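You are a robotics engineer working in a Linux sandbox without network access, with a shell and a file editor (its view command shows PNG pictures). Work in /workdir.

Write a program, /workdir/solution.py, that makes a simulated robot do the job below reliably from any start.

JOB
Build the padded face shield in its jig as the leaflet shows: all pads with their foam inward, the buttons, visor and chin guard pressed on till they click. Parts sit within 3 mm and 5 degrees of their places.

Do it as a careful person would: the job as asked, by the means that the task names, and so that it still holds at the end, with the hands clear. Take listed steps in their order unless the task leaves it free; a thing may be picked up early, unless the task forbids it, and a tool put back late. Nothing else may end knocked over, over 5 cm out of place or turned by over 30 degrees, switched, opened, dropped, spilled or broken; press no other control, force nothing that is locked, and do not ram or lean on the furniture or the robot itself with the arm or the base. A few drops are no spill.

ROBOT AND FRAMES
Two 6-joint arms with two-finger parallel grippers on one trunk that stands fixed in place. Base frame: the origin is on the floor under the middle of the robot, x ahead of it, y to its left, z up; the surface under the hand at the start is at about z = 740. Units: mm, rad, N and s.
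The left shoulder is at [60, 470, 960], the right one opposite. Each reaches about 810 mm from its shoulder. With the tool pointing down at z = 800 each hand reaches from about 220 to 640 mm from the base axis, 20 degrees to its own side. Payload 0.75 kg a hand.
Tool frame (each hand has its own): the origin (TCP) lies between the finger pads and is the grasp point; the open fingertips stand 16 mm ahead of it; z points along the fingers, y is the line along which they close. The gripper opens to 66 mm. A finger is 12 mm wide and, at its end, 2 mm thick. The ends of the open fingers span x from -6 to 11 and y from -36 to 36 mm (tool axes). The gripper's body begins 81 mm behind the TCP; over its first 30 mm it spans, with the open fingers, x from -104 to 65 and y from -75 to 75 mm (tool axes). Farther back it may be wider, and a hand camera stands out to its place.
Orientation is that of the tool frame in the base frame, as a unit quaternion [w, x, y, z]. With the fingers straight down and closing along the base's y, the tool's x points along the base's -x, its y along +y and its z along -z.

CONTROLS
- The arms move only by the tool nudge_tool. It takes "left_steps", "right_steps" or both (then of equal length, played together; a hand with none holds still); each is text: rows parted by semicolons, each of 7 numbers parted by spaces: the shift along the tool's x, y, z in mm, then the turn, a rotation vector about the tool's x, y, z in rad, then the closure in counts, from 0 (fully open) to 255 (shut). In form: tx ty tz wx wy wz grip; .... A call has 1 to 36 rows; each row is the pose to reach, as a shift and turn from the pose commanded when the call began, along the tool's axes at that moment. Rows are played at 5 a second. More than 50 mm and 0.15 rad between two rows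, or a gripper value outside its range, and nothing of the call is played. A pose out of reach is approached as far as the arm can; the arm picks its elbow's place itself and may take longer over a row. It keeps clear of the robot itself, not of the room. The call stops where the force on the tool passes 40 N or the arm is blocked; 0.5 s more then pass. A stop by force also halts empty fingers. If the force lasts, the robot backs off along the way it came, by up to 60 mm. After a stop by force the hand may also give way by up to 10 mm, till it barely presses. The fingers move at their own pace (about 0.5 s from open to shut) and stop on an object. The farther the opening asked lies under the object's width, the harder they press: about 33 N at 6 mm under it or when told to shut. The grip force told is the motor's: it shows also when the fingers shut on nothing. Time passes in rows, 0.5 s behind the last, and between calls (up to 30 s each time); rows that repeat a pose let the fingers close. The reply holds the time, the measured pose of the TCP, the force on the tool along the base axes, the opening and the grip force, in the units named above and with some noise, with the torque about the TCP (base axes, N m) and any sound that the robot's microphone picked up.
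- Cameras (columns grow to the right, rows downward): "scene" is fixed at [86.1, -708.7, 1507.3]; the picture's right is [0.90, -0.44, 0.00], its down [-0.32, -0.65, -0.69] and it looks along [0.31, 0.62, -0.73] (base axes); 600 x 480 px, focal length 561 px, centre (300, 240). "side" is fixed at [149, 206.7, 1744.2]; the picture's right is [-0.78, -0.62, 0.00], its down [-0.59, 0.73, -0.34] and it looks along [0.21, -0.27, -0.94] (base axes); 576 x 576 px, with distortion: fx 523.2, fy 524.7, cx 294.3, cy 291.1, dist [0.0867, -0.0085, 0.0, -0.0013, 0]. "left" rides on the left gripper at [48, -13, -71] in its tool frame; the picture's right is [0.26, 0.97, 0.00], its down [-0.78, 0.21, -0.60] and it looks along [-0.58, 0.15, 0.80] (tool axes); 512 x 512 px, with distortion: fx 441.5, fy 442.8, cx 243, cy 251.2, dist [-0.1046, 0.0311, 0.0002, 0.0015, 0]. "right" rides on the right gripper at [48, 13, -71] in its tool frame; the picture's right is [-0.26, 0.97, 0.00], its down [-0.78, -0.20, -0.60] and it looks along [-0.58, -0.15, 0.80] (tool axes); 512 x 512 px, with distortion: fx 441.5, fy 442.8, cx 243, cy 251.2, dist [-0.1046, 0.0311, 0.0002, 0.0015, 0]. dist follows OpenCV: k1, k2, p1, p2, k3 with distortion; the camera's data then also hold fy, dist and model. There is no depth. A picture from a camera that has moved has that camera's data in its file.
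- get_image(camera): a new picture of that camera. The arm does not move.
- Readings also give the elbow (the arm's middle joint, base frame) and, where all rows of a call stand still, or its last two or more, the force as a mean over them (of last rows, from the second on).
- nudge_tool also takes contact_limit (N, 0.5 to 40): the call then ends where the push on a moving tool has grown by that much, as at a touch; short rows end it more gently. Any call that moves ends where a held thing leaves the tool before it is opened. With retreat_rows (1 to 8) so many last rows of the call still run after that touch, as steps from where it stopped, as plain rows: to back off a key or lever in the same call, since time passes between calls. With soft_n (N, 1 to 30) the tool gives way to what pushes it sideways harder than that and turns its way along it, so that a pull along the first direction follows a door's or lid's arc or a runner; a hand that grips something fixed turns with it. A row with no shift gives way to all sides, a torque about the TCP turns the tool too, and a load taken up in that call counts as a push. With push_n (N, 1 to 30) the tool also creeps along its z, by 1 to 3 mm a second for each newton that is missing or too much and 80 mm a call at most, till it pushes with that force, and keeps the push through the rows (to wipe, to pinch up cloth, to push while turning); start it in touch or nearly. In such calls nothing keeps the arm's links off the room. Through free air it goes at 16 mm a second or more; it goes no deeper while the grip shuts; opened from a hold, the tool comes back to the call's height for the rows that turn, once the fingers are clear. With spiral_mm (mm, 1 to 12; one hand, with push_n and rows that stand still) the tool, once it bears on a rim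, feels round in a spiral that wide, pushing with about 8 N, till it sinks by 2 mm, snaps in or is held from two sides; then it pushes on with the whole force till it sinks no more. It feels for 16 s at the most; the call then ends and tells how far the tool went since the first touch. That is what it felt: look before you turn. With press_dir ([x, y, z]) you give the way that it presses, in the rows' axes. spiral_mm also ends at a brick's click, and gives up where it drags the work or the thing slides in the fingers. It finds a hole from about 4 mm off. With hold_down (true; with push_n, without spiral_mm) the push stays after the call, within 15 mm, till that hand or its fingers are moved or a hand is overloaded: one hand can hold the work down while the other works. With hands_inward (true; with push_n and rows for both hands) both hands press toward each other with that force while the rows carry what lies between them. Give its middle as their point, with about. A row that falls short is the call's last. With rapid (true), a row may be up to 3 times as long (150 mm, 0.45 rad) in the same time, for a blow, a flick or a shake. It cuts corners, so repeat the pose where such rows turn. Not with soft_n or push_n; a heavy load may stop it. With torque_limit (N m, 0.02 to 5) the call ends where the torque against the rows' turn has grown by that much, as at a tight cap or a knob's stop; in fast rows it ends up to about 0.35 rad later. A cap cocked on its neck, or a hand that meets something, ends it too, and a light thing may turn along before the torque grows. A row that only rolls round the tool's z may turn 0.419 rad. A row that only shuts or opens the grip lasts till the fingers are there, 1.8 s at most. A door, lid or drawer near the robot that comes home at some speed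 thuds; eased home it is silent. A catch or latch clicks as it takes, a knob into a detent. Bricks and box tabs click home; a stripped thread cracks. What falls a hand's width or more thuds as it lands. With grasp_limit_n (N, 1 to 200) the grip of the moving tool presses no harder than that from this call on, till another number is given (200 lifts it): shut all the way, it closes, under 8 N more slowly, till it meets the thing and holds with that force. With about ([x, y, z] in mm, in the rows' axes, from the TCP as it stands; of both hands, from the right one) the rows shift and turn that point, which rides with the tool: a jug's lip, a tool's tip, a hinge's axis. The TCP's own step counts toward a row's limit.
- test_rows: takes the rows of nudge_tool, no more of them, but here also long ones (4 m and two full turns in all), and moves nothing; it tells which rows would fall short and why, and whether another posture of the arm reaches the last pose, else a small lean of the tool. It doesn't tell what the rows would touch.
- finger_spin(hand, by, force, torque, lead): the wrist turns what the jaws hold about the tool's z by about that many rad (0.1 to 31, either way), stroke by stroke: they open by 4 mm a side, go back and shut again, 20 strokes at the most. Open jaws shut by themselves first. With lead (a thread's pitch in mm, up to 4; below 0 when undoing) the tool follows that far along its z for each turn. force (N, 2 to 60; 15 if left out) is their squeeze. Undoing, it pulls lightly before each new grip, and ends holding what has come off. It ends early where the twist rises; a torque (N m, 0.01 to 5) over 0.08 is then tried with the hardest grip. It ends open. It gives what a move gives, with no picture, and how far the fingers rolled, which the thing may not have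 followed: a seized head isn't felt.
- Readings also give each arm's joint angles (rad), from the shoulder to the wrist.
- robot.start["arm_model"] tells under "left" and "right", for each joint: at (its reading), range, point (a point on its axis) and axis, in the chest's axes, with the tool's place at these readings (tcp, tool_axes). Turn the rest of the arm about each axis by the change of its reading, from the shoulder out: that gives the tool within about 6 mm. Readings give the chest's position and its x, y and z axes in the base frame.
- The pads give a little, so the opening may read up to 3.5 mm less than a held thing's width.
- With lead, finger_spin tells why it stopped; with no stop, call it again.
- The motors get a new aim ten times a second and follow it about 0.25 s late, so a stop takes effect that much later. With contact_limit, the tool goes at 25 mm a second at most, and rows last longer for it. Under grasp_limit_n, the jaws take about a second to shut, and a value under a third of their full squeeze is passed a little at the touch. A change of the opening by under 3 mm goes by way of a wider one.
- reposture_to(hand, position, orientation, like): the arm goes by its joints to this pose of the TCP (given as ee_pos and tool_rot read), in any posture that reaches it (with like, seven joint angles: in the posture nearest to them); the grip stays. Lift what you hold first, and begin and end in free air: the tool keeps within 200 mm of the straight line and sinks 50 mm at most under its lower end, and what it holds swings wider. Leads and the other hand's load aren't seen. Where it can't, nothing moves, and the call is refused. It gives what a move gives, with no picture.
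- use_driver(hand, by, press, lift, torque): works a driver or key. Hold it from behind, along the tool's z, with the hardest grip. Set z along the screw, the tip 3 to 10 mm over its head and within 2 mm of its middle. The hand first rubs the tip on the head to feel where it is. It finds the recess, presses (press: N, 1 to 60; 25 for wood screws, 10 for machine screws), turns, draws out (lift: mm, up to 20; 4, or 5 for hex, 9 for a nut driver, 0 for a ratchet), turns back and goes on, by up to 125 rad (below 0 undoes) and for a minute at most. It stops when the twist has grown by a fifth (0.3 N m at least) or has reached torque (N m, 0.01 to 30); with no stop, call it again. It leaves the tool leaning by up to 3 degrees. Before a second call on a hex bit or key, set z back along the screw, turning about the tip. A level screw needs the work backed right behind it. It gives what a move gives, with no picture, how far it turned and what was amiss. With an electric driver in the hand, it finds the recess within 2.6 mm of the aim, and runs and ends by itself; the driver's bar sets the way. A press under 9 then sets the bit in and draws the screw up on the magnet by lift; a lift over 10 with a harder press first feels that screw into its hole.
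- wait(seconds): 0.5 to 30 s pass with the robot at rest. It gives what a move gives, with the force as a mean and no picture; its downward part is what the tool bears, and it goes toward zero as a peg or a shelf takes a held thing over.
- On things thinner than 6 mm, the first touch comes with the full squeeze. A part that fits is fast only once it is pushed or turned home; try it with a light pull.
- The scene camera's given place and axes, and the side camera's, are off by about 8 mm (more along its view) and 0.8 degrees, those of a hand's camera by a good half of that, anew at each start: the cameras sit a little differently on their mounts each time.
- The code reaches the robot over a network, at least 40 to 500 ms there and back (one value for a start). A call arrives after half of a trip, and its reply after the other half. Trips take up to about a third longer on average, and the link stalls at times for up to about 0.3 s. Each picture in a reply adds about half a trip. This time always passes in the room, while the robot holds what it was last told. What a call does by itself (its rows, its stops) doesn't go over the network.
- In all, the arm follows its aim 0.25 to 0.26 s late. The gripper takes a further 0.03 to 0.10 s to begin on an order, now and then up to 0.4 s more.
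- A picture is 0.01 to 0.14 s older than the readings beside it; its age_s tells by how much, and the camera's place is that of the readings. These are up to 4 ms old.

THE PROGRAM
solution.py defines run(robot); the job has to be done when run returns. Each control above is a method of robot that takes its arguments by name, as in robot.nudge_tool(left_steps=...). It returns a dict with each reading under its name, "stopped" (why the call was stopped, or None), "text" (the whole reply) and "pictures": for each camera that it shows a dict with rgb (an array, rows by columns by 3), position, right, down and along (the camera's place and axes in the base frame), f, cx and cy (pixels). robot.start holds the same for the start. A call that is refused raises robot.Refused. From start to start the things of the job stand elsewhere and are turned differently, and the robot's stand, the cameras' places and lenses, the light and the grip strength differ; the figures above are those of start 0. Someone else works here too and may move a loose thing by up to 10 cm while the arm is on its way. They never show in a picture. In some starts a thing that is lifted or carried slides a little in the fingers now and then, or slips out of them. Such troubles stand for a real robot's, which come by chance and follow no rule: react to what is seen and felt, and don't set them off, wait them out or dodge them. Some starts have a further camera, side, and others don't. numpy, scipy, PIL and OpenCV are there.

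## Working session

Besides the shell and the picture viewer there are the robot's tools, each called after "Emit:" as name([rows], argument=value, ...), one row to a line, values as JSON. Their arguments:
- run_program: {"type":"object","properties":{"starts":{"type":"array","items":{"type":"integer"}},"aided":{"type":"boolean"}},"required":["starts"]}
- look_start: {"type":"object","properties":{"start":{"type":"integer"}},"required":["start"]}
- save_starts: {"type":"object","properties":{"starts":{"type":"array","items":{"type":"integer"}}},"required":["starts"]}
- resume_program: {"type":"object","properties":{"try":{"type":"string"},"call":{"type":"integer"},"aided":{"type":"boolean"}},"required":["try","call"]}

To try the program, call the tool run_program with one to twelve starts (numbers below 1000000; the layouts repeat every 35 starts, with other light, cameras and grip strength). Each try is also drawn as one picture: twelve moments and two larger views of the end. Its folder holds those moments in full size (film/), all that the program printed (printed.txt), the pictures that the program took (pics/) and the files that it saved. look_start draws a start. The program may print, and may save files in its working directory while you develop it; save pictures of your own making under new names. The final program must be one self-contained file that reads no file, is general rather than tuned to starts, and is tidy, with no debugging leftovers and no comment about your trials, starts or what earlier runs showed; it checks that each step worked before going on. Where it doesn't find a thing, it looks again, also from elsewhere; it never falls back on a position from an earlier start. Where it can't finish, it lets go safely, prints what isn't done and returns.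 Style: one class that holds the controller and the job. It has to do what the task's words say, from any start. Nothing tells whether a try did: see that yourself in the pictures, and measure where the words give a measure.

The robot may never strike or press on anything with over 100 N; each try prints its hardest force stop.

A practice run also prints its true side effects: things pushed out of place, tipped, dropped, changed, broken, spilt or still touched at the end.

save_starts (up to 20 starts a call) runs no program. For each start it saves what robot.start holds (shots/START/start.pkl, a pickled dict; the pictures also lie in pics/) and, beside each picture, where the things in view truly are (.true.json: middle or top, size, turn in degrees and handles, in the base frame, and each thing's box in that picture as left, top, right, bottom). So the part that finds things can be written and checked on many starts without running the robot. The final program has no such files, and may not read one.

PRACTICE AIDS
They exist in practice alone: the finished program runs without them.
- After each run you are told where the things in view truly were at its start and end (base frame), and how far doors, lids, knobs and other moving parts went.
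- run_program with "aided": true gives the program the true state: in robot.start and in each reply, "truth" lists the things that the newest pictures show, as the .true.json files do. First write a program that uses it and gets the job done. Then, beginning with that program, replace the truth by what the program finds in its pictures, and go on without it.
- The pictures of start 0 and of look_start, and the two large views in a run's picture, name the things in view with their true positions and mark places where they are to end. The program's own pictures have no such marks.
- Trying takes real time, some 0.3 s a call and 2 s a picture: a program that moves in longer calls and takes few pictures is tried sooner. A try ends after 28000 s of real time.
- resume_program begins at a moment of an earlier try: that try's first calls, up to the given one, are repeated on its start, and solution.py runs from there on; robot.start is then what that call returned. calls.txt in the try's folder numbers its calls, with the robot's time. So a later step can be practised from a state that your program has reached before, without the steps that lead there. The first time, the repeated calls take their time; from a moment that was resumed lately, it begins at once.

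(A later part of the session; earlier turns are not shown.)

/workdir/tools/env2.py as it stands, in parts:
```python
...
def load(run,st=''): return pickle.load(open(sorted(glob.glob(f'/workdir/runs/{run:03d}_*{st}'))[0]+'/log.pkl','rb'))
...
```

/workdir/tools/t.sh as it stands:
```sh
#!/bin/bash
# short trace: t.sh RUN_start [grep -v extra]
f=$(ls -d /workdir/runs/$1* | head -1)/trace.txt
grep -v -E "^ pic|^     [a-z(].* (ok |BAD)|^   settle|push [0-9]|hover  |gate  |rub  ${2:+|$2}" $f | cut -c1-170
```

View /workdir/runs/041_start1/film.png

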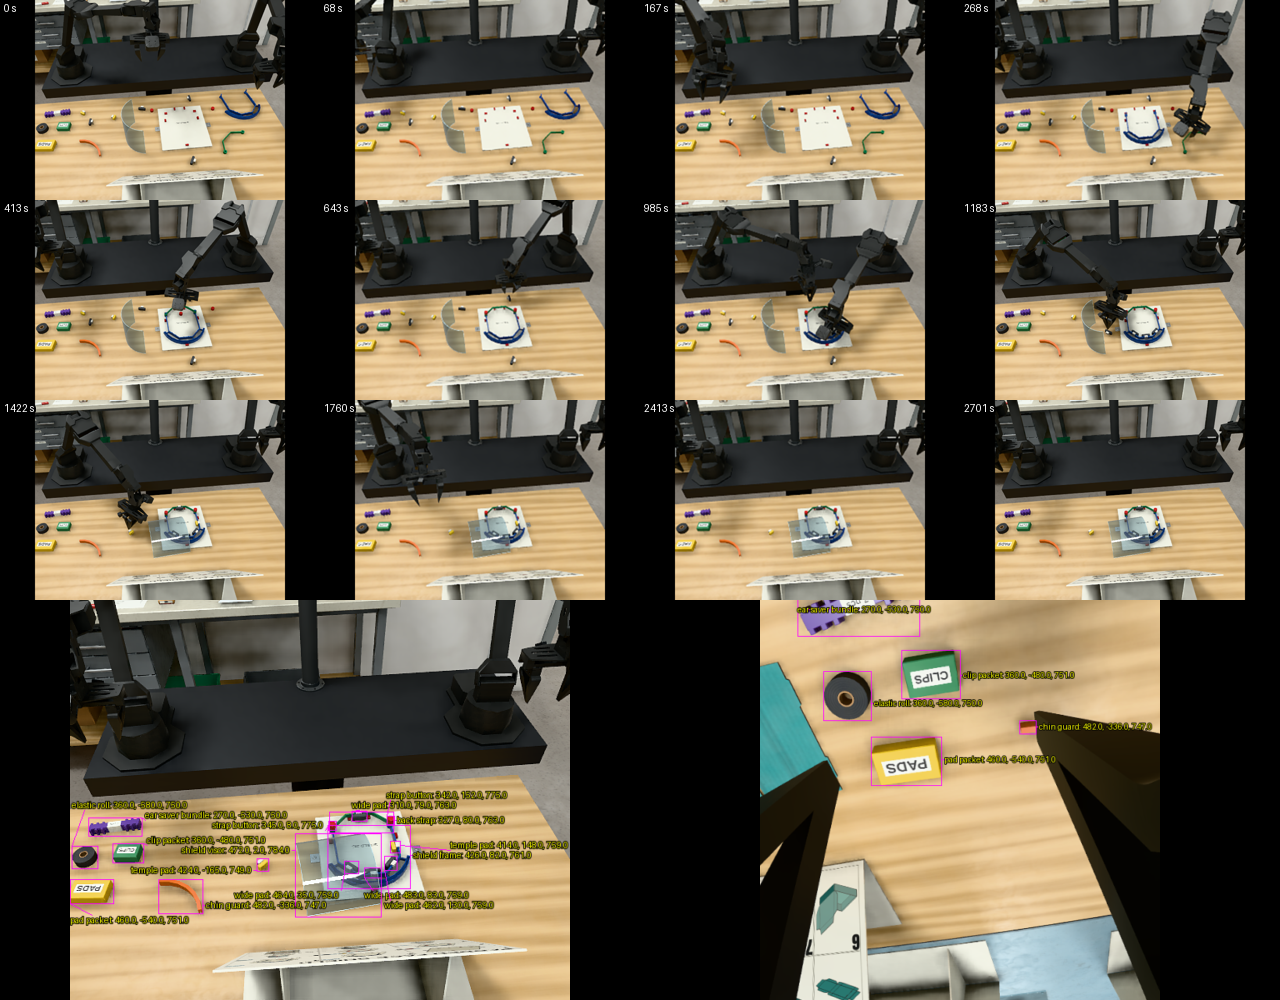

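```bash
cd /workdir; tools/t.sh 041_start5 | awk '/#83 =====/{f=1} f' | head -14; cat /tmp/sl2.py; grep -l "held thing left" runs/*/trace.txt; grep -l "has lost its part" runs/*/trace.txt
```

```text
   #83 ===== frame left cost 1.7 w 3.3 lean 0 cant 0 skew -0 [439. 233.]
   #94 picked [ 1.   0.  -1.2] gap 2.4
   #97 nudge_tool stopped in row 7 (left hand): the held thing left the tool; the commanded pose is now the measured one ['stopped in row 7 (left hand): the held thing le
Setback: the left arm was stopped: stopped in row 7 (left hand): the held thing left the tool; the commanded pose is now the measured one.
   #98 forget frame [465.04 245.34]
   #103 new frame (498.8 226.9 737.4 | 2.0 2.1 yaw 175.0)
   #105 stopover 5.3 frame [449. 290.]
   #105 ===== frame left cost 1.9 w 3.3 lean 7 cant 0 skew -0 [449. 231.]
   #116 picked [0.1 0.  1.2] gap 2.4
   #134 ===== frame left cost 3.6 w 3.3 lean 21 cant 0 skew 0 [401. 289.]
   #143 picked [ 0.7  0.  -2.6] gap 2.4
      lineup   #145 (-54.4 353.1 24.5 | 0.3 0.9 yaw 178.9) doubt 1.04 sdz 1.2 F [11.  -6.4 -6.4] gap 2.4
      stuck    #169 (0.4 0.0 5.4 | -1.1 -0.3 yaw 0.2) doubt 0.58 sdz 0.5 F [ 15.  -18.8  -0.3] gap 2.4
      lineup   #170 (-0.7 0.3 9.6 | -1.1 -0.1 yaw 0.0) doubt 0.61 sdz 0.5 F [ 14.8 -19.6  -7.1] gap 2.4
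import re,glob,sys
import numpy as np
for d in sorted(glob.glob(sys.argv[1])):
    L=open(d+'/trace.txt').read().split('\n'); held=False; out=[]
    for l in L:
        m=re.search(r'#(\d+) ===== (\w+ ?\w*) (left|right)',l)
        if m: n,cur,hand=m.group(1),m.group(2),m.group(3)[0]; held=False
        if ' picked ' in l: held=True; tot=np.zeros(3); k=0; mx=0; gaps=[float(l.split()[-1])]
        if l.startswith(' pic'): first=True
        if held and (' gate ' in l or l.startswith('Setback') or 'DROP' in l):
            held=False
            if np.linalg.norm(tot)>3 and mx>8: out.append('#%s %s %s s%.0f gap %.1f..%.1f'%(n,cur,tot.round(1),mx,gaps[0],gaps[-1]))
        if held:
            if ' push ' in l: gaps.append(float(l.split()[-1]))
            m=re.match(r'     %s ok  share (\S+) n (\d+) surprise (\S+) \[(.*?)\]'%cur,l)
            if m and first: first=False; tot+=np.array(m.group(4).split(),float); mx=max(mx,float(m.group(3)))
            if re.match(r'     %s BAD'%cur,l) : first=False
            if 'refind' in l and cur in l and 'True' in l: out.append(l.strip()[:60])
    if out: print(d[5:],' | '.join(out))
runs/036_start1/trace.txt
runs/037_start6/trace.txt
runs/041_start5/trace.txt
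```

```bash
cd /workdir; for r in 027 028 029 030 031 033 039 041; do python3 /tmp/sl2.py "runs/${r}_start*" 2>&1 | tail -12; done | cut -c1-170 | head -70
```

```text
027_start1 #533 temple pad [-1.2  0.1  3.8] s8 gap 17.2..17.2
028_start11 #547 visor [ -5.  -11.1  -2.2] s12 gap 1.2..0.8 | #580 visor [-0.7  2.  -3.4] s11 gap 0.4..0.4 | #694 visor [-5.3  9.1 -4.4] s27 gap 0.0..0.0 | #746 visor [-2
028_start5 #136 refind frame right True (-0.9 1.8 0.0 | 0.4 -0.4 yaw 0.
028_start9 #470 visor [1.2 5.6 1.8] s26 gap 0.9..0.6
Traceback (most recent call last):
  File "/tmp/sl2.py", line 4, in <module>
    L=open(d+'/trace.txt').read().split('\n'); held=False; out=[]
      ~~~~^^^^^^^^^^^^^^^^
FileNotFoundError: [Errno 2] No such file or directory: 'runs/029_start33/trace.txt'
Traceback (most recent call last):
  File "/tmp/sl2.py", line 4, in <module>
    L=open(d+'/trace.txt').read().split('\n'); held=False; out=[]
      ~~~~^^^^^^^^^^^^^^^^
FileNotFoundError: [Errno 2] No such file or directory: 'runs/030_start33/trace.txt'
031_start10 #773 visor [-2.2  0.2  4.1] s29 gap 0.0..0.0
031_start11 #560 visor [-5.2 -7.4 -0.2] s10 gap 0.0..0.0
031_start15 #84 strap [-0.5 -0.9 -3.3] s22 gap 2.3..2.3 | #400 refind wide pad right True (0.0 -0.2 -0.5 | -0.6 -0.4 y | #760 visor [-2.2  0.2  2.9] s26 gap 1.1..1.1
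031_start20 #606 temple pad [-0.8  0.1  3.2] s14 gap 17.2..17.2 | #790 refind chin guard right True (-0.4 -9.4 -1.0 | 1.1 0.0 
031_start4 #499 temple pad [-1.4 -0.2  2.7] s9 gap 17.4..17.2 | #549 temple pad [ 3.5 -0.3  1. ] s18 gap 17.6..17.6
031_start5 #225 refind button right True (0.8 0.1 1.7 | 0.2 -0.1 yaw 0. | #475 visor [-7.1 -8.9 -5.6] s20 gap 0.1..0.1
033_start117 #136 refind button right True (-0.3 0.1 0.7 | -0.4 -3.9 yaw  | #549 visor [-2.2 -1.3  2.9] s32 gap 0.8..0.4
033_start119 #401 wide pad [ 3.8 -0.2  1.2] s11 gap 17.8..17.6 | #601 visor [1.3 4.2 4.6] s8 gap 0.5..0.5
033_start120 #597 refind visor right True (-1.7 1.3 3.3 | 0.1 0.5 yaw 0.7 | #577 visor [-1.2 -0.5 -3.4] s8 gap 0.9..0.9
033_start122 #593 visor [ 2.3 -1.2  2.1] s32 gap 0.7..0.7
033_start126 #247 refind wide pad right True (0.9 1.9 -0.3 | 0.2 1.6 yaw 
033_start128 #617 visor [-1.7  3.5  0.3] s21 gap 0.0..0.3 | #659 chin guard [-0.4 -1.  -3.3] s29 gap 6.8..6.5
033_start131 #569 refind visor left True (-1.2 -1.2 3.9 | -0.4 0.2 yaw -0
039_start140 #97 strap [ 0.2 -0.8 -4.2] s10 gap 2.3..2.3
039_start142 #80 strap [ 0.8 -0.  -5.7] s28 gap 2.4..2.4
039_start144 #417 refind wide pad left True (7.9 0.0 -3.1 | -0.2 0.8 yaw 
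039_start146 #514 visor [-0.9 -1.5  2.8] s16 gap 0.8..0.8
039_start147 #566 visor [-2.1 -1.8 -1.2] s9 gap 0.0..0.0
039_start148 #85 strap [-0.1  1.9 -7.1] s26 gap 2.6..2.2 | #681 chin guard [-0.2  0.4 -6.4] s9 gap 6.6..6.6
039_start149 #578 visor [-4.  -4.1 -3.4] s30 gap 0.8..0.4
039_start150 #128 strap [ 1.  -1.2 -6.7] s16 gap 2.2..2.2 | #520 refind temple pad right True (5.6 0.3 0.4 | -0.1 4.6 ya
039_start151 #670 visor [ -6.2 -10.8  -2.3] s15 gap 0.2..0.2 | #713 refind visor right True (-26.2 -34.7 -16.5 | -12.6 9.4 
041_start0 #80 strap [ 0.1 -1.  -5. ] s20 gap 2.3..2.3 | #375 refind wide pad right True (-10.2 0.4 -2.8 | 1.2 10.6 y | #549 refind temple pad left True (0.1 0.2 -0.4 | 1
041_start1 #641 refind wide pad left True (-6.6 0.5 1.0 | -0.3 3.3 yaw 
041_start2 #234 refind button left True (2.5 0.1 0.9 | 0.3 -29.0 yaw -0 | #364 button [ 0.4 -0.3  3.6] s10 gap 12.2..12.2 | #477 button [-0.9 -0.5  3.2] s15 gap 12.2..12.
041_start4 #443 wide pad [-5.6  0.5  1.8] s17 gap 17.6..17.4 | #719 refind temple pad right True (-0.3 3.0 1.1 | 7.9 -0.3 y
041_start7 #330 button [ 0.7 -0.3  4.2] s20 gap 12.3..12.3 | #622 refind button right True (1.5 0.1 3.9 | -0.5 13.4 yaw -
041_start8 #38 frame [-1.1  0.9 -3.6] s11 gap 2.2..2.2
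```

```bash
cd /workdir; python3 - <<'E'
import pickle,numpy as np
np.set_printoptions(suppress=True,precision=1,linewidth=200)
for d in ('036_start1','037_start6','041_start5'):
    L=pickle.load(open(f'runs/{d}/log.pkl','rb'))['log']
    for i,(k,kw,o) in enumerate(L):
        if 'held thing left' in o['text']:
            h='left' if 'left hand' in o['text'] else 'right'
            print(d,i+1)
            for j in range(i-5,i+1):
                k,kw,o=L[j]
                if h+'_ee_pos' in o: print('   ',k,len(kw.get(h+'_steps','').split(';')),o['time_s'],o[h+'_ee_pos'],o[h+'_finger_gap'],o[h+'_grip_force'],str(o['stopped'])[:20])
E
tools/t.sh 036_start1 | grep -B4 -A6 "held thing left" | cut -c1-120 | head -20;  tools/t.sh 037_start6 | grep -B4 -A6 "held thing left" | cut -c1-120 | head -20
```

```text
036_start1 351
    nudge_tool 3 574.6 [306.5, -41.2, 793.7] 18.2 33.1 None
    nudge_tool 6 577.1 [341.7, 7.2, 812.8] 18.0 33.8 None
    nudge_tool 5 580.0 [342.9, 5.3, 817.1] 18.0 33.0 None
    nudge_tool 1 584.7 [342.4, 5.7, 817.5] 0.0 25.6 stopped in row 10 (r
037_start6 118
    nudge_tool 1 239.6 [356.0, -65.1, 811.4] 2.1 33.0 None
    nudge_tool 1 244.7 [356.2, -65.5, 811.0] 2.1 33.0 None
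    nudge_tool 2 246.6 [357.9, -61.5, 809.2] 2.1 32.9 None
    nudge_tool 1 247.6 [356.8, -61.2, 809.1] 2.1 33.1 None
    nudge_tool 2 249.4 [357.4, -61.8, 802.1] 0.0 25.8 stopped in row 2 (le
037_start6 119
    nudge_tool 1 244.7 [356.2, -65.5, 811.0] 2.1 33.0 None
    nudge_tool 2 246.6 [357.9, -61.5, 809.2] 2.1 32.9 None
    nudge_tool 1 247.6 [356.8, -61.2, 809.1] 2.1 33.1 None
    nudge_tool 2 249.4 [357.4, -61.8, 802.1] 0.0 25.8 stopped in row 2 (le
    nudge_tool 1 250.4 [357.7, -62.2, 802.2] 0.0 25.9 stopped in row 1 (le
041_start5 97
    nudge_tool 1 259.3 [434.8, 170.9, 760.3] 14.1 0.0 None
    nudge_tool 3 261.2 [434.8, 171.0, 760.5] 2.4 28.9 None
    nudge_tool 3 262.6 [435.0, 169.8, 790.5] 2.4 29.6 None
    nudge_tool 18 265.3 [439.4, 191.3, 797.7] 0.0 21.5 stopped in row 7 (le
   #336 ===== button right cost 1.7 w 17.0 lean 7 cant 0 skew 90 [301. -50.]
   #345 picked [-0.2  0.  -1.3] gap 18.2
      lineup   #347 (-63.2 8.0 4.4 | -0.2 -0.5 yaw 11.1) doubt 0.82 sdz 0.8 F [ 1.7  1.7 -8.1] gap 18.2
   #349 refind button right True (-2.9 -0.1 2.2 | 1.1 20.6 yaw 0.1)
   #351 nudge_tool stopped in row 10 (right hand): the held thing left the tool; the commanded pose is now the measured 
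Setback: the left arm was stopped: stopped in row 10 (right hand): the held thing left the tool; the commanded pose is n
   #353 forget button [339.8    5.01]
   #378 new button (261.2 -181.4 740.0 | 0.0 -0.0 yaw -9.2)
   #381 ===== button right cost 2.3 w 17.0 lean 7 cant 0 skew 150 [ 261. -182.]
   #395 picked [-0.4  0.  -1. ] gap 16.0
      lineup   #397 (-168.1 -122.0 -2.5 | 0.8 2.7 yaw 107.2) doubt 0.41 sdz 0.8 F [-0.7 -0.8 -8.2] gap 16.0
   #417 nudge_tool None ['heard: snap']
   #91 frame misfit 0.53 (-0.8 0.1 0.5 | -0.2 -0.1 yaw -0.3) 
   #96 ===== strap left cost 2.0 w 3.2 lean 21 cant 0 skew -0 [569. 140.]
   #108 picked [-1.9  0.   0.5] gap 2.4
      lineup   #110 (191.2 209.5 17.2 | 0.3 0.1 yaw 0.2) doubt 0.82 sdz 0.8 F [ 3.8 -2.9 -7.3] gap 2.4
   #118 nudge_tool stopped in row 2 (left hand): the held thing left the tool; the commanded pose is now the measured on
Setback: the left arm was stopped: stopped in row 2 (left hand): the held thing left the tool; the commanded pose is now
   #119 nudge_tool stopped in row 1 (left hand): the held thing left the tool; the commanded pose is now the measured on
Setback: the right arm was stopped: stopped in row 1 (left hand): the held thing left the tool; the commanded pose is no
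   #119 forget strap [378.19 -68.86]
   #123 frame misfit 0.45 (-0.6 0.0 0.2 | -0.1 -0.0 yaw -0.3) 
   #126 new strap (400.4 -68.7 740.0 | 0.0 -0.0 yaw -0.3)
   #128 ===== strap right cost 3.0 w 3.2 lean 7 cant 0 skew 0 [378. -69.]
   #140 picked [ 0.5  0.  -4.9] gap 2.4
      lineup   #142 (0.6 -7.3 18.6 | 0.5 -0.1 yaw 0.8) doubt 0.71 sdz 1.3 F [-0.3  0.4 -6.6] gap 2.4
```

```bash
cd /workdir; cat /tmp/ly.py; cat tools/ov.py; awk '/#594 DROP/{f=1} f' runs/041_start0/trace.txt | grep -v -E "^     (jig|frame|strap|visor|chin) " | head -50 | cut -c1-120
```

```text
import re,sys,json,pickle,glob
src=open('/workdir/solution.py').read(); exec(src[:src.index('class Tap')])
from PIL import Image
K=part_kinds(); tiles=[]
for st in (0,6,9,11):
    d='/workdir/runs/038_start%d/'%st; L=pickle.load(open(d+'log.pkl','rb'))
    for l in open(d+'trace.txt'):
        m=re.search(r'DROP (wide pad|temple pad) .*pics (\d+) (\d+) \(array\(\[(.*?)\]\).*tilt\', (\d+)',l)
        if not m: continue
        name=m.group(1); out=[]
        for n in (int(m.group(2)),int(m.group(3))):
            P=L['pics'][n-1]; fs=[f for f in L['fits'] if f['pic']==n and f['name']=='jig']
            if not fs: out.append('nojig'); continue
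            f=fs[0]; base=[x for x in sorted(glob.glob(d+'pics/*.png'),key=lambda x:int(x.split('/')[-1].split('_')[0])) if '/000_' not in x][n-1][:-4]; assert base.endswith(P['hand']); pic=json.load(open(base+'.json')); pic=pic.get('camera',pic) if isinstance(pic.get('camera'),dict) else pic
            pic['rgb']=np.array(Image.open(base+'.png').convert('RGB')); view=read_view(pic); eye=f['eye']
            def body(n): return K[n].solid if n in K else HAND_SOLID if n=='hand' else FOREARM_SOLID if n=='forearm' else fingers_solid(n[1])
            bodies=[(body(a),p) for a,p in f['others'] if not (a in('wide pad','temple pad') and (eye@p)[2,3]>745)]+[(K['jig'].solid,f['after'])]
            read_chart(view,bodies); jig=eye@f['after']; res=[]
            t0=time.process_time()
            for place,sure in sightings(view,read_chart(view,bodies),K[name],eye,bodies,K[name].rests):
                c=carry(place,K[name].solid.hull.corners); c=(c.min(0)+c.max(0))/2; r=carry(inverse(jig),c[None])[0]
                if abs(r[:2]).max()<125: res.append('%s t%.0f%s'%(r.round(),np.degrees(tilt(place)),'' if sure else '?'))
            out.append(' '.join(res))
        print(st,name[0],m.group(2),'tilt',m.group(5),'|',' | '.join(out))
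import sys,glob,cv2,numpy as np
# usage: ov.py run[_start] n n n ... [-s size] 
a=sys.argv[1:]; size=700
if '-s' in a: i=a.index('-s'); size=int(a[i+1]); del a[i:i+2]
r=a[0].split('_'); d=sorted(glob.glob('/workdir/runs/%03d_*%s'%(int(r[0]),'start'+r[1] if len(r)>1 else '')))[0]
ims=[]
for n in a[1:]:
    n,*c=n.split(':'); f=glob.glob(d+'/o%03d_*.jpg'%int(n))[0]; im=cv2.imread(f)
    if c: x,y,w=map(int,c); im=im[y:y+w,x:x+w]
    im=cv2.resize(im,(size,size),interpolation=cv2.INTER_AREA if im.shape[0]>size else cv2.INTER_CUBIC); cv2.putText(im,f[-10:-4],(5,20),0,0.7,(255,255,255),2); ims.append(im)
cols=min(len(ims),max(1,1500//size))
while len(ims)%cols: ims.append(ims[0]*0)
cv2.imwrite('/workdir/v/a.png',np.vstack([np.hstack(ims[i:i+cols]) for i in range(0,len(ims),cols)]))
   #594 DROP temple pad from (452.6 -96.5 777.7 | -0.1 -0.4 yaw 3.3) {'centre': [445.0, -80.0, 757.0], 'size': [24.0, 18
      hover    #594 (-19.1 -6.3 26.9 | -0.4 0.3 yaw 3.0) doubt 0.81 sdz 0.9 F [-5.  -5.5 -1.1] gap 0.0
Setback: dropped on purpose.
   #594 forget temple pad [451.31 -95.99]
   #596 frame misfit 0.46 (0.5 -0.1 -0.6 | -0.1 -0.3 yaw 0.3) 
   #596 new temple pad (4.0 -72.0 2.1 | 0.0 -0.0 yaw 0.0)
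 pic o142_l #599 (464.8 51.0 910.6 | 33.2 -13.8 yaw 28.6) gap 65.9
     temple pad BAD share 0.81 n 54 surprise 46.9 [-19.1   6.9  -0.9] [ 2.3 -3.6  3.5]
 pic o143_r #601 (474.7 -126.8 819.6 | 22.3 -43.5 yaw 150.3) gap 0.0
     temple pad BAD share 0.59 n 16 surprise 2.2 [-2.3  0.7  0.2] [-1.   7.   1.4]
 pic o144_l #604 (471.4 -40.0 853.9 | -12.1 -51.1 yaw -114.3) gap 65.9
     temple pad BAD share 0.59 n 38 surprise 1.7 [-0.5  2.9 -0.9] [-3.6 -2.5  1.3]
 pic o145_r #606 (447.9 -111.4 823.3 | 30.0 -21.0 yaw 147.2) gap 0.0
     temple pad BAD share 0.36 n 17 surprise 51.1 [-19.    5.2  -6.8] [-6.3 -6.9  3.3]
 pic o146_l #609 (470.2 56.3 848.6 | 7.8 28.1 yaw 72.8) gap 65.9
     temple pad BAD share 0.85 n 79 surprise 48.6 [-20.1  -3.5  -2.4] [-7.7 -2.3 -0.3]
 pic o147_r #611 (347.5 -148.8 925.0 | -3.0 11.7 yaw -134.8) gap 0.0
 pic o148_l #613 (463.3 -28.8 815.9 | 33.1 -13.6 yaw 29.0) gap 65.9
     temple pad BAD share 0.88 n 91 surprise 47.6 [-19.9  -3.6  -3.7] [-4.5 -2.5 -1.3]
 pic o149_r #615 (466.1 -182.7 882.6 | -20.9 2.5 yaw -50.7) gap 0.0
   #615 forget temple pad [470.39 -70.96]
   #615 search_seat temple pad False
 pic o150_r #619 (427.3 -90.5 1139.3 | 5.8 -35.4 yaw 16.0) gap 65.9
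     wide pad ok  share 0.64 n 29 surprise 0.8 [-0.  -0.1  0.1] [ 0.1 -0.1 -0. ]
     wide pad ok  share 0.65 n 13 surprise 1.5 [-0.2 -0.   0.1] [-0.1 -0.1 -0.1]
     wide pad ok  share 0.82 n 67 surprise 14.6 [-0.   0.5 -0.6] [0.3 0.1 0. ]
     wide pad ok  share 0.56 n 18 surprise 0.5 [0.1 0.  0. ] [ 0.1  0.1 -0. ]
     temple pad ok  share 0.82 n 54 surprise 5.8 [-0.  -0.4  0.3] [-0.   0.  -0.2]
     button ok  share 0.96 n 23 surprise 0.2 [-0.  0.  0.] [-0.1 -0.2  0. ]
     button ok  share 1.00 n 23 surprise 0.6 [0.1 0.1 0. ] [-0.1  0.2  0. ]
   #619 refind chin guard right False 
   #619 forget chin guard [ 379.29 -275.41]
 pic o151_r #621 (306.9 27.8 961.9 | 29.3 -47.8 yaw 42.1) gap 65.9
     wide pad ok  share 0.89 n 90 surprise 0.8 [ 0.1 -0.1 -0.1] [-0.3 -0.2  0. ]
     wide pad ok  share 0.97 n 56 surprise 5.4 [-0.3  0.2 -0.1] [-0.4  0.1 -0. ]
     wide pad ok  share 0.81 n 61 surprise 7.0 [-0.1  0.2 -0.4] [ 0.1 -0.1  0. ]
     wide pad ok  share 0.94 n 96 surprise 5.2 [ 0.   0.  -0.3] [-0.5  0.5 -0. ]
     temple pad ok  share 0.98 n 89 surprise 2.4 [-0.1 -0.1  0.1] [-0.7  0.1 -0. ]
     button ok  share 1.00 n 35 surprise 1.2 [-0.1 -0.   0.2] [-0.2  0.2  0. ]
     button ok  share 1.00 n 26 surprise 0.0 [ 0. -0. -0.] [-0.1 -0.   0. ]
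 pic o152_r #623 (423.4 -80.1 1015.8 | 5.3 -35.7 yaw -14.4) gap 65.9
     wide pad ok  share 0.80 n 61 surprise 0.6 [ 0.  -0.1  0.1] [ 0.1 -0.  -0. ]
     wide pad BAD share 0.58 n 11 surprise 0.6 [-0.1 -0.   0.1] [-0.  -0.1 -0.1]
     wide pad ok  share 0.77 n 34 surprise 1.6 [-0.1  0.1 -0.2] [ 0.1  0.  -0. ]
     wide pad ok  share 0.71 n 27 surprise 1.2 [ 0.1 -0.   0.1] [0.2 0.  0. ]
     temple pad ok  share 0.83 n 19 surprise 0.9 [ 0.  -0.1  0.1] [ 0.  -0.  -0.1]
     button ok  share 1.00 n 25 surprise 0.6 [ 0.1 -0.  -0. ] [ 0.1  0.3 -0. ]
     button ok  share 1.00 n 31 surprise 1.1 [ 0.1 -0.   0.1] [-0.2  0.1  0. ]
 pic o153_r #625 (397.7 -280.5 998.8 | -12.2 -33.5 yaw -25.4) gap 65.9
     wide pad ok  share 0.70 n 76 surprise 3.4 [-0.1 -0.2  0.4] [-0.4 -0.2 -0.1]
```

```bash
cd /workdir; awk '/#318 DROP/{f=1} /=====/{if(f)exit} f' runs/041_start0/trace.txt | grep -v -E "^     (jig|frame|strap|visor|chin|temple|button) " | head -32 | cut -c1-120; awk '/#230 DROP/{f=1} /=====/{if(f)exit} f' runs/041_start8/trace.txt | grep -v -E "^     (jig|frame|strap|visor|chin|temple|wide) " | head -24 | cut -c1-120
```

```text
   #318 DROP wide pad from (520.0 29.8 771.9 | 2.2 -0.3 yaw 135.0) {'centre': [513.0, 26.0, 759.0], 'size': [36.0, 18.0,
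Setback: dropped on purpose.
   #318 forget wide pad [518.31  27.65]
   #320 frame misfit 0.46 (-0.3 -0.5 -0.1 | 0.1 -0.0 yaw -0.3) 
   #320 new wide pad (55.0 51.0 2.1 | 0.0 -0.0 yaw 135.0)
 pic o078_l #323 (525.7 145.3 865.5 | -33.8 -49.8 yaw -171.7) gap 65.7
     wide pad ok  share 1.00 n 57 surprise 2.6 [-0.3 -0.2 -0.2] [ 0.   0.  -0.1]
     wide pad ok  share 0.85 n 78 surprise 2.2 [-0.4 -0.2  0.2] [ 0.   0.  -0.3]
     wide pad ok  share 0.90 n 79 surprise 0.5 [-1.1 -0.6 -0.3] [-2.9  1.2  1.5]
 pic o079_r #325 (446.0 27.3 842.1 | 17.5 12.4 yaw 168.4) gap 0.0
 pic o080_l #329 (356.6 117.4 857.7 | 50.6 -28.2 yaw 79.8) gap 65.7
     wide pad ok  share 1.00 n 59 surprise 4.3 [-0.4 -0.4 -0.1] [ 0.   0.  -0.1]
     wide pad ok  share 0.96 n 64 surprise 0.3 [ 0.1  0.  -0.1] [-0.  -0.   0.2]
     wide pad ok  share 0.94 n 49 surprise 1.1 [ 0.6 -0.9  0.9] [0.8 0.5 0.7]
 pic o081_r #332 (517.8 -110.5 916.6 | -21.2 2.5 yaw -50.7) gap 0.0
 pic o082_l #334 (521.7 50.5 830.1 | 14.5 -22.9 yaw -6.5) gap 65.7
     wide pad BAD share 0.67 n 31 surprise 18.2 [  0.9  -5.4 -10.9] [-1.8 -3.2  6.5]
 pic o083_r #336 (386.1 -49.0 925.3 | -2.6 11.9 yaw -134.5) gap 0.0
 pic o084_l #339 (470.6 49.2 822.2 | -17.0 12.6 yaw 161.2) gap 65.7
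     wide pad BAD share 0.41 n 15 surprise 9.1 [ 2.2 -0.3 -8.5] [ 1.8 -2.4 -2.4]
 pic o085_r #342 (505.9 -59.8 960.1 | -13.9 -22.0 yaw -23.5) gap 0.0
   #342 forget wide pad [505.23  16.01]
   #342 search_seat wide pad False
 pic o086_l #346 (482.5 59.8 1142.6 | -9.3 -35.9 yaw -79.0) gap 65.7
     wide pad BAD share 0.33 n 7 surprise 0.2 [ 0.  -0.1  0. ] [-0. -0.  0.]
     wide pad ok  share 1.00 n 61 surprise 1.7 [0.2 0.  0.3] [-0. -0.  0.]
 pic o087_l #349 (124.8 133.3 995.9 | 7.5 -43.1 yaw 54.1) gap 65.7
 pic o088_r #353 (433.5 -28.9 1010.0 | 9.1 -23.8 yaw 108.0) gap 65.7
     wide pad BAD share 0.48 n 29 surprise 4.0 [-0.  -0.2  0.3] [ 0.2 -0.3 -0.1]
     wide pad ok  share 1.00 n 94 surprise 0.1 [-0. -0. -0.] [ 0. -0.  0.]
 pic o089_l #356 (472.3 90.1 1012.7 | -2.1 -28.3 yaw -105.0) gap 65.7
     wide pad BAD share 0.21 n 7 surprise 5.5 [ 0.2 -0.3  0.2] [ 0.3 -0.1 -0. ]
   #230 DROP button from (400.4 -44.8 791.7 | 1.0 -0.8 yaw 149.7) {'centre': [392.0, -41.0, 776.0], 'size': [17.0, 17.0,
Setback: dropped on purpose.
   #230 forget button [400.45 -45.03]
   #232 frame misfit 0.53 (-1.1 0.5 -0.1 | -0.1 0.0 yaw 0.0) 
   #232 new button (-68.0 -72.0 19.8 | 0.0 -0.0 yaw 0.0)
 pic o060_l #235 (407.1 96.9 935.9 | -36.0 5.1 yaw 126.5) gap 65.8
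     button ok  share 1.00 n 33 surprise 0.2 [ 0.  -0.8  0.2] [-1.9  0.7 -0. ]
 pic o061_r #237 (364.0 -106.6 854.4 | -3.1 11.5 yaw -104.6) gap 0.0
 pic o062_l #239 (499.8 131.8 831.5 | 9.8 41.5 yaw 40.6) gap 65.8
     button ok  share 0.97 n 30 surprise 2.3 [-0.1  0.5  1.4] [-5.9  0.8 -0.1]
 pic o063_r #242 (358.2 19.6 964.2 | 13.6 -7.5 yaw 108.8) gap 0.0
   #242 forget button [400.17 -43.65]
   #242 search_seat button False
 pic o064_r #246 (417.0 -86.2 1137.7 | 3.6 -34.2 yaw 74.8) gap 65.8
     button ok  share 1.00 n 36 surprise 2.0 [ 0.1 -0.3 -0.2] [0.1 0.1 0. ]
 pic o065_r #248 (470.8 -69.1 1009.9 | 1.9 -31.3 yaw 73.6) gap 65.8
     button ok  share 1.00 n 37 surprise 0.3 [ 0.  -0.  -0.1] [-0.1  0.2 -0. ]
 pic o066_r #250 (284.4 -31.7 1012.4 | 9.4 -24.4 yaw 108.1) gap 65.8
   #250 new button (411.8 -45.5 741.3 | 0.1 0.0 yaw 30.8)
     button ok  share 1.00 n 22 surprise 0.2 [-0.3  0.3  1.1] [ 0.1 -0.  -0. ]
 pic o067_r #252 (412.4 -125.4 936.6 | 20.9 -42.2 yaw 148.5) gap 65.8
     button ok  share 1.00 n 16 surprise 0.2 [0.  0.  0.1] [ 0.1 -0.  -0. ]
     button ok  share 1.00 n 31 surprise 5.9 [-5.5  5.  17.5] [-0.1 -1.2  1.3]
```

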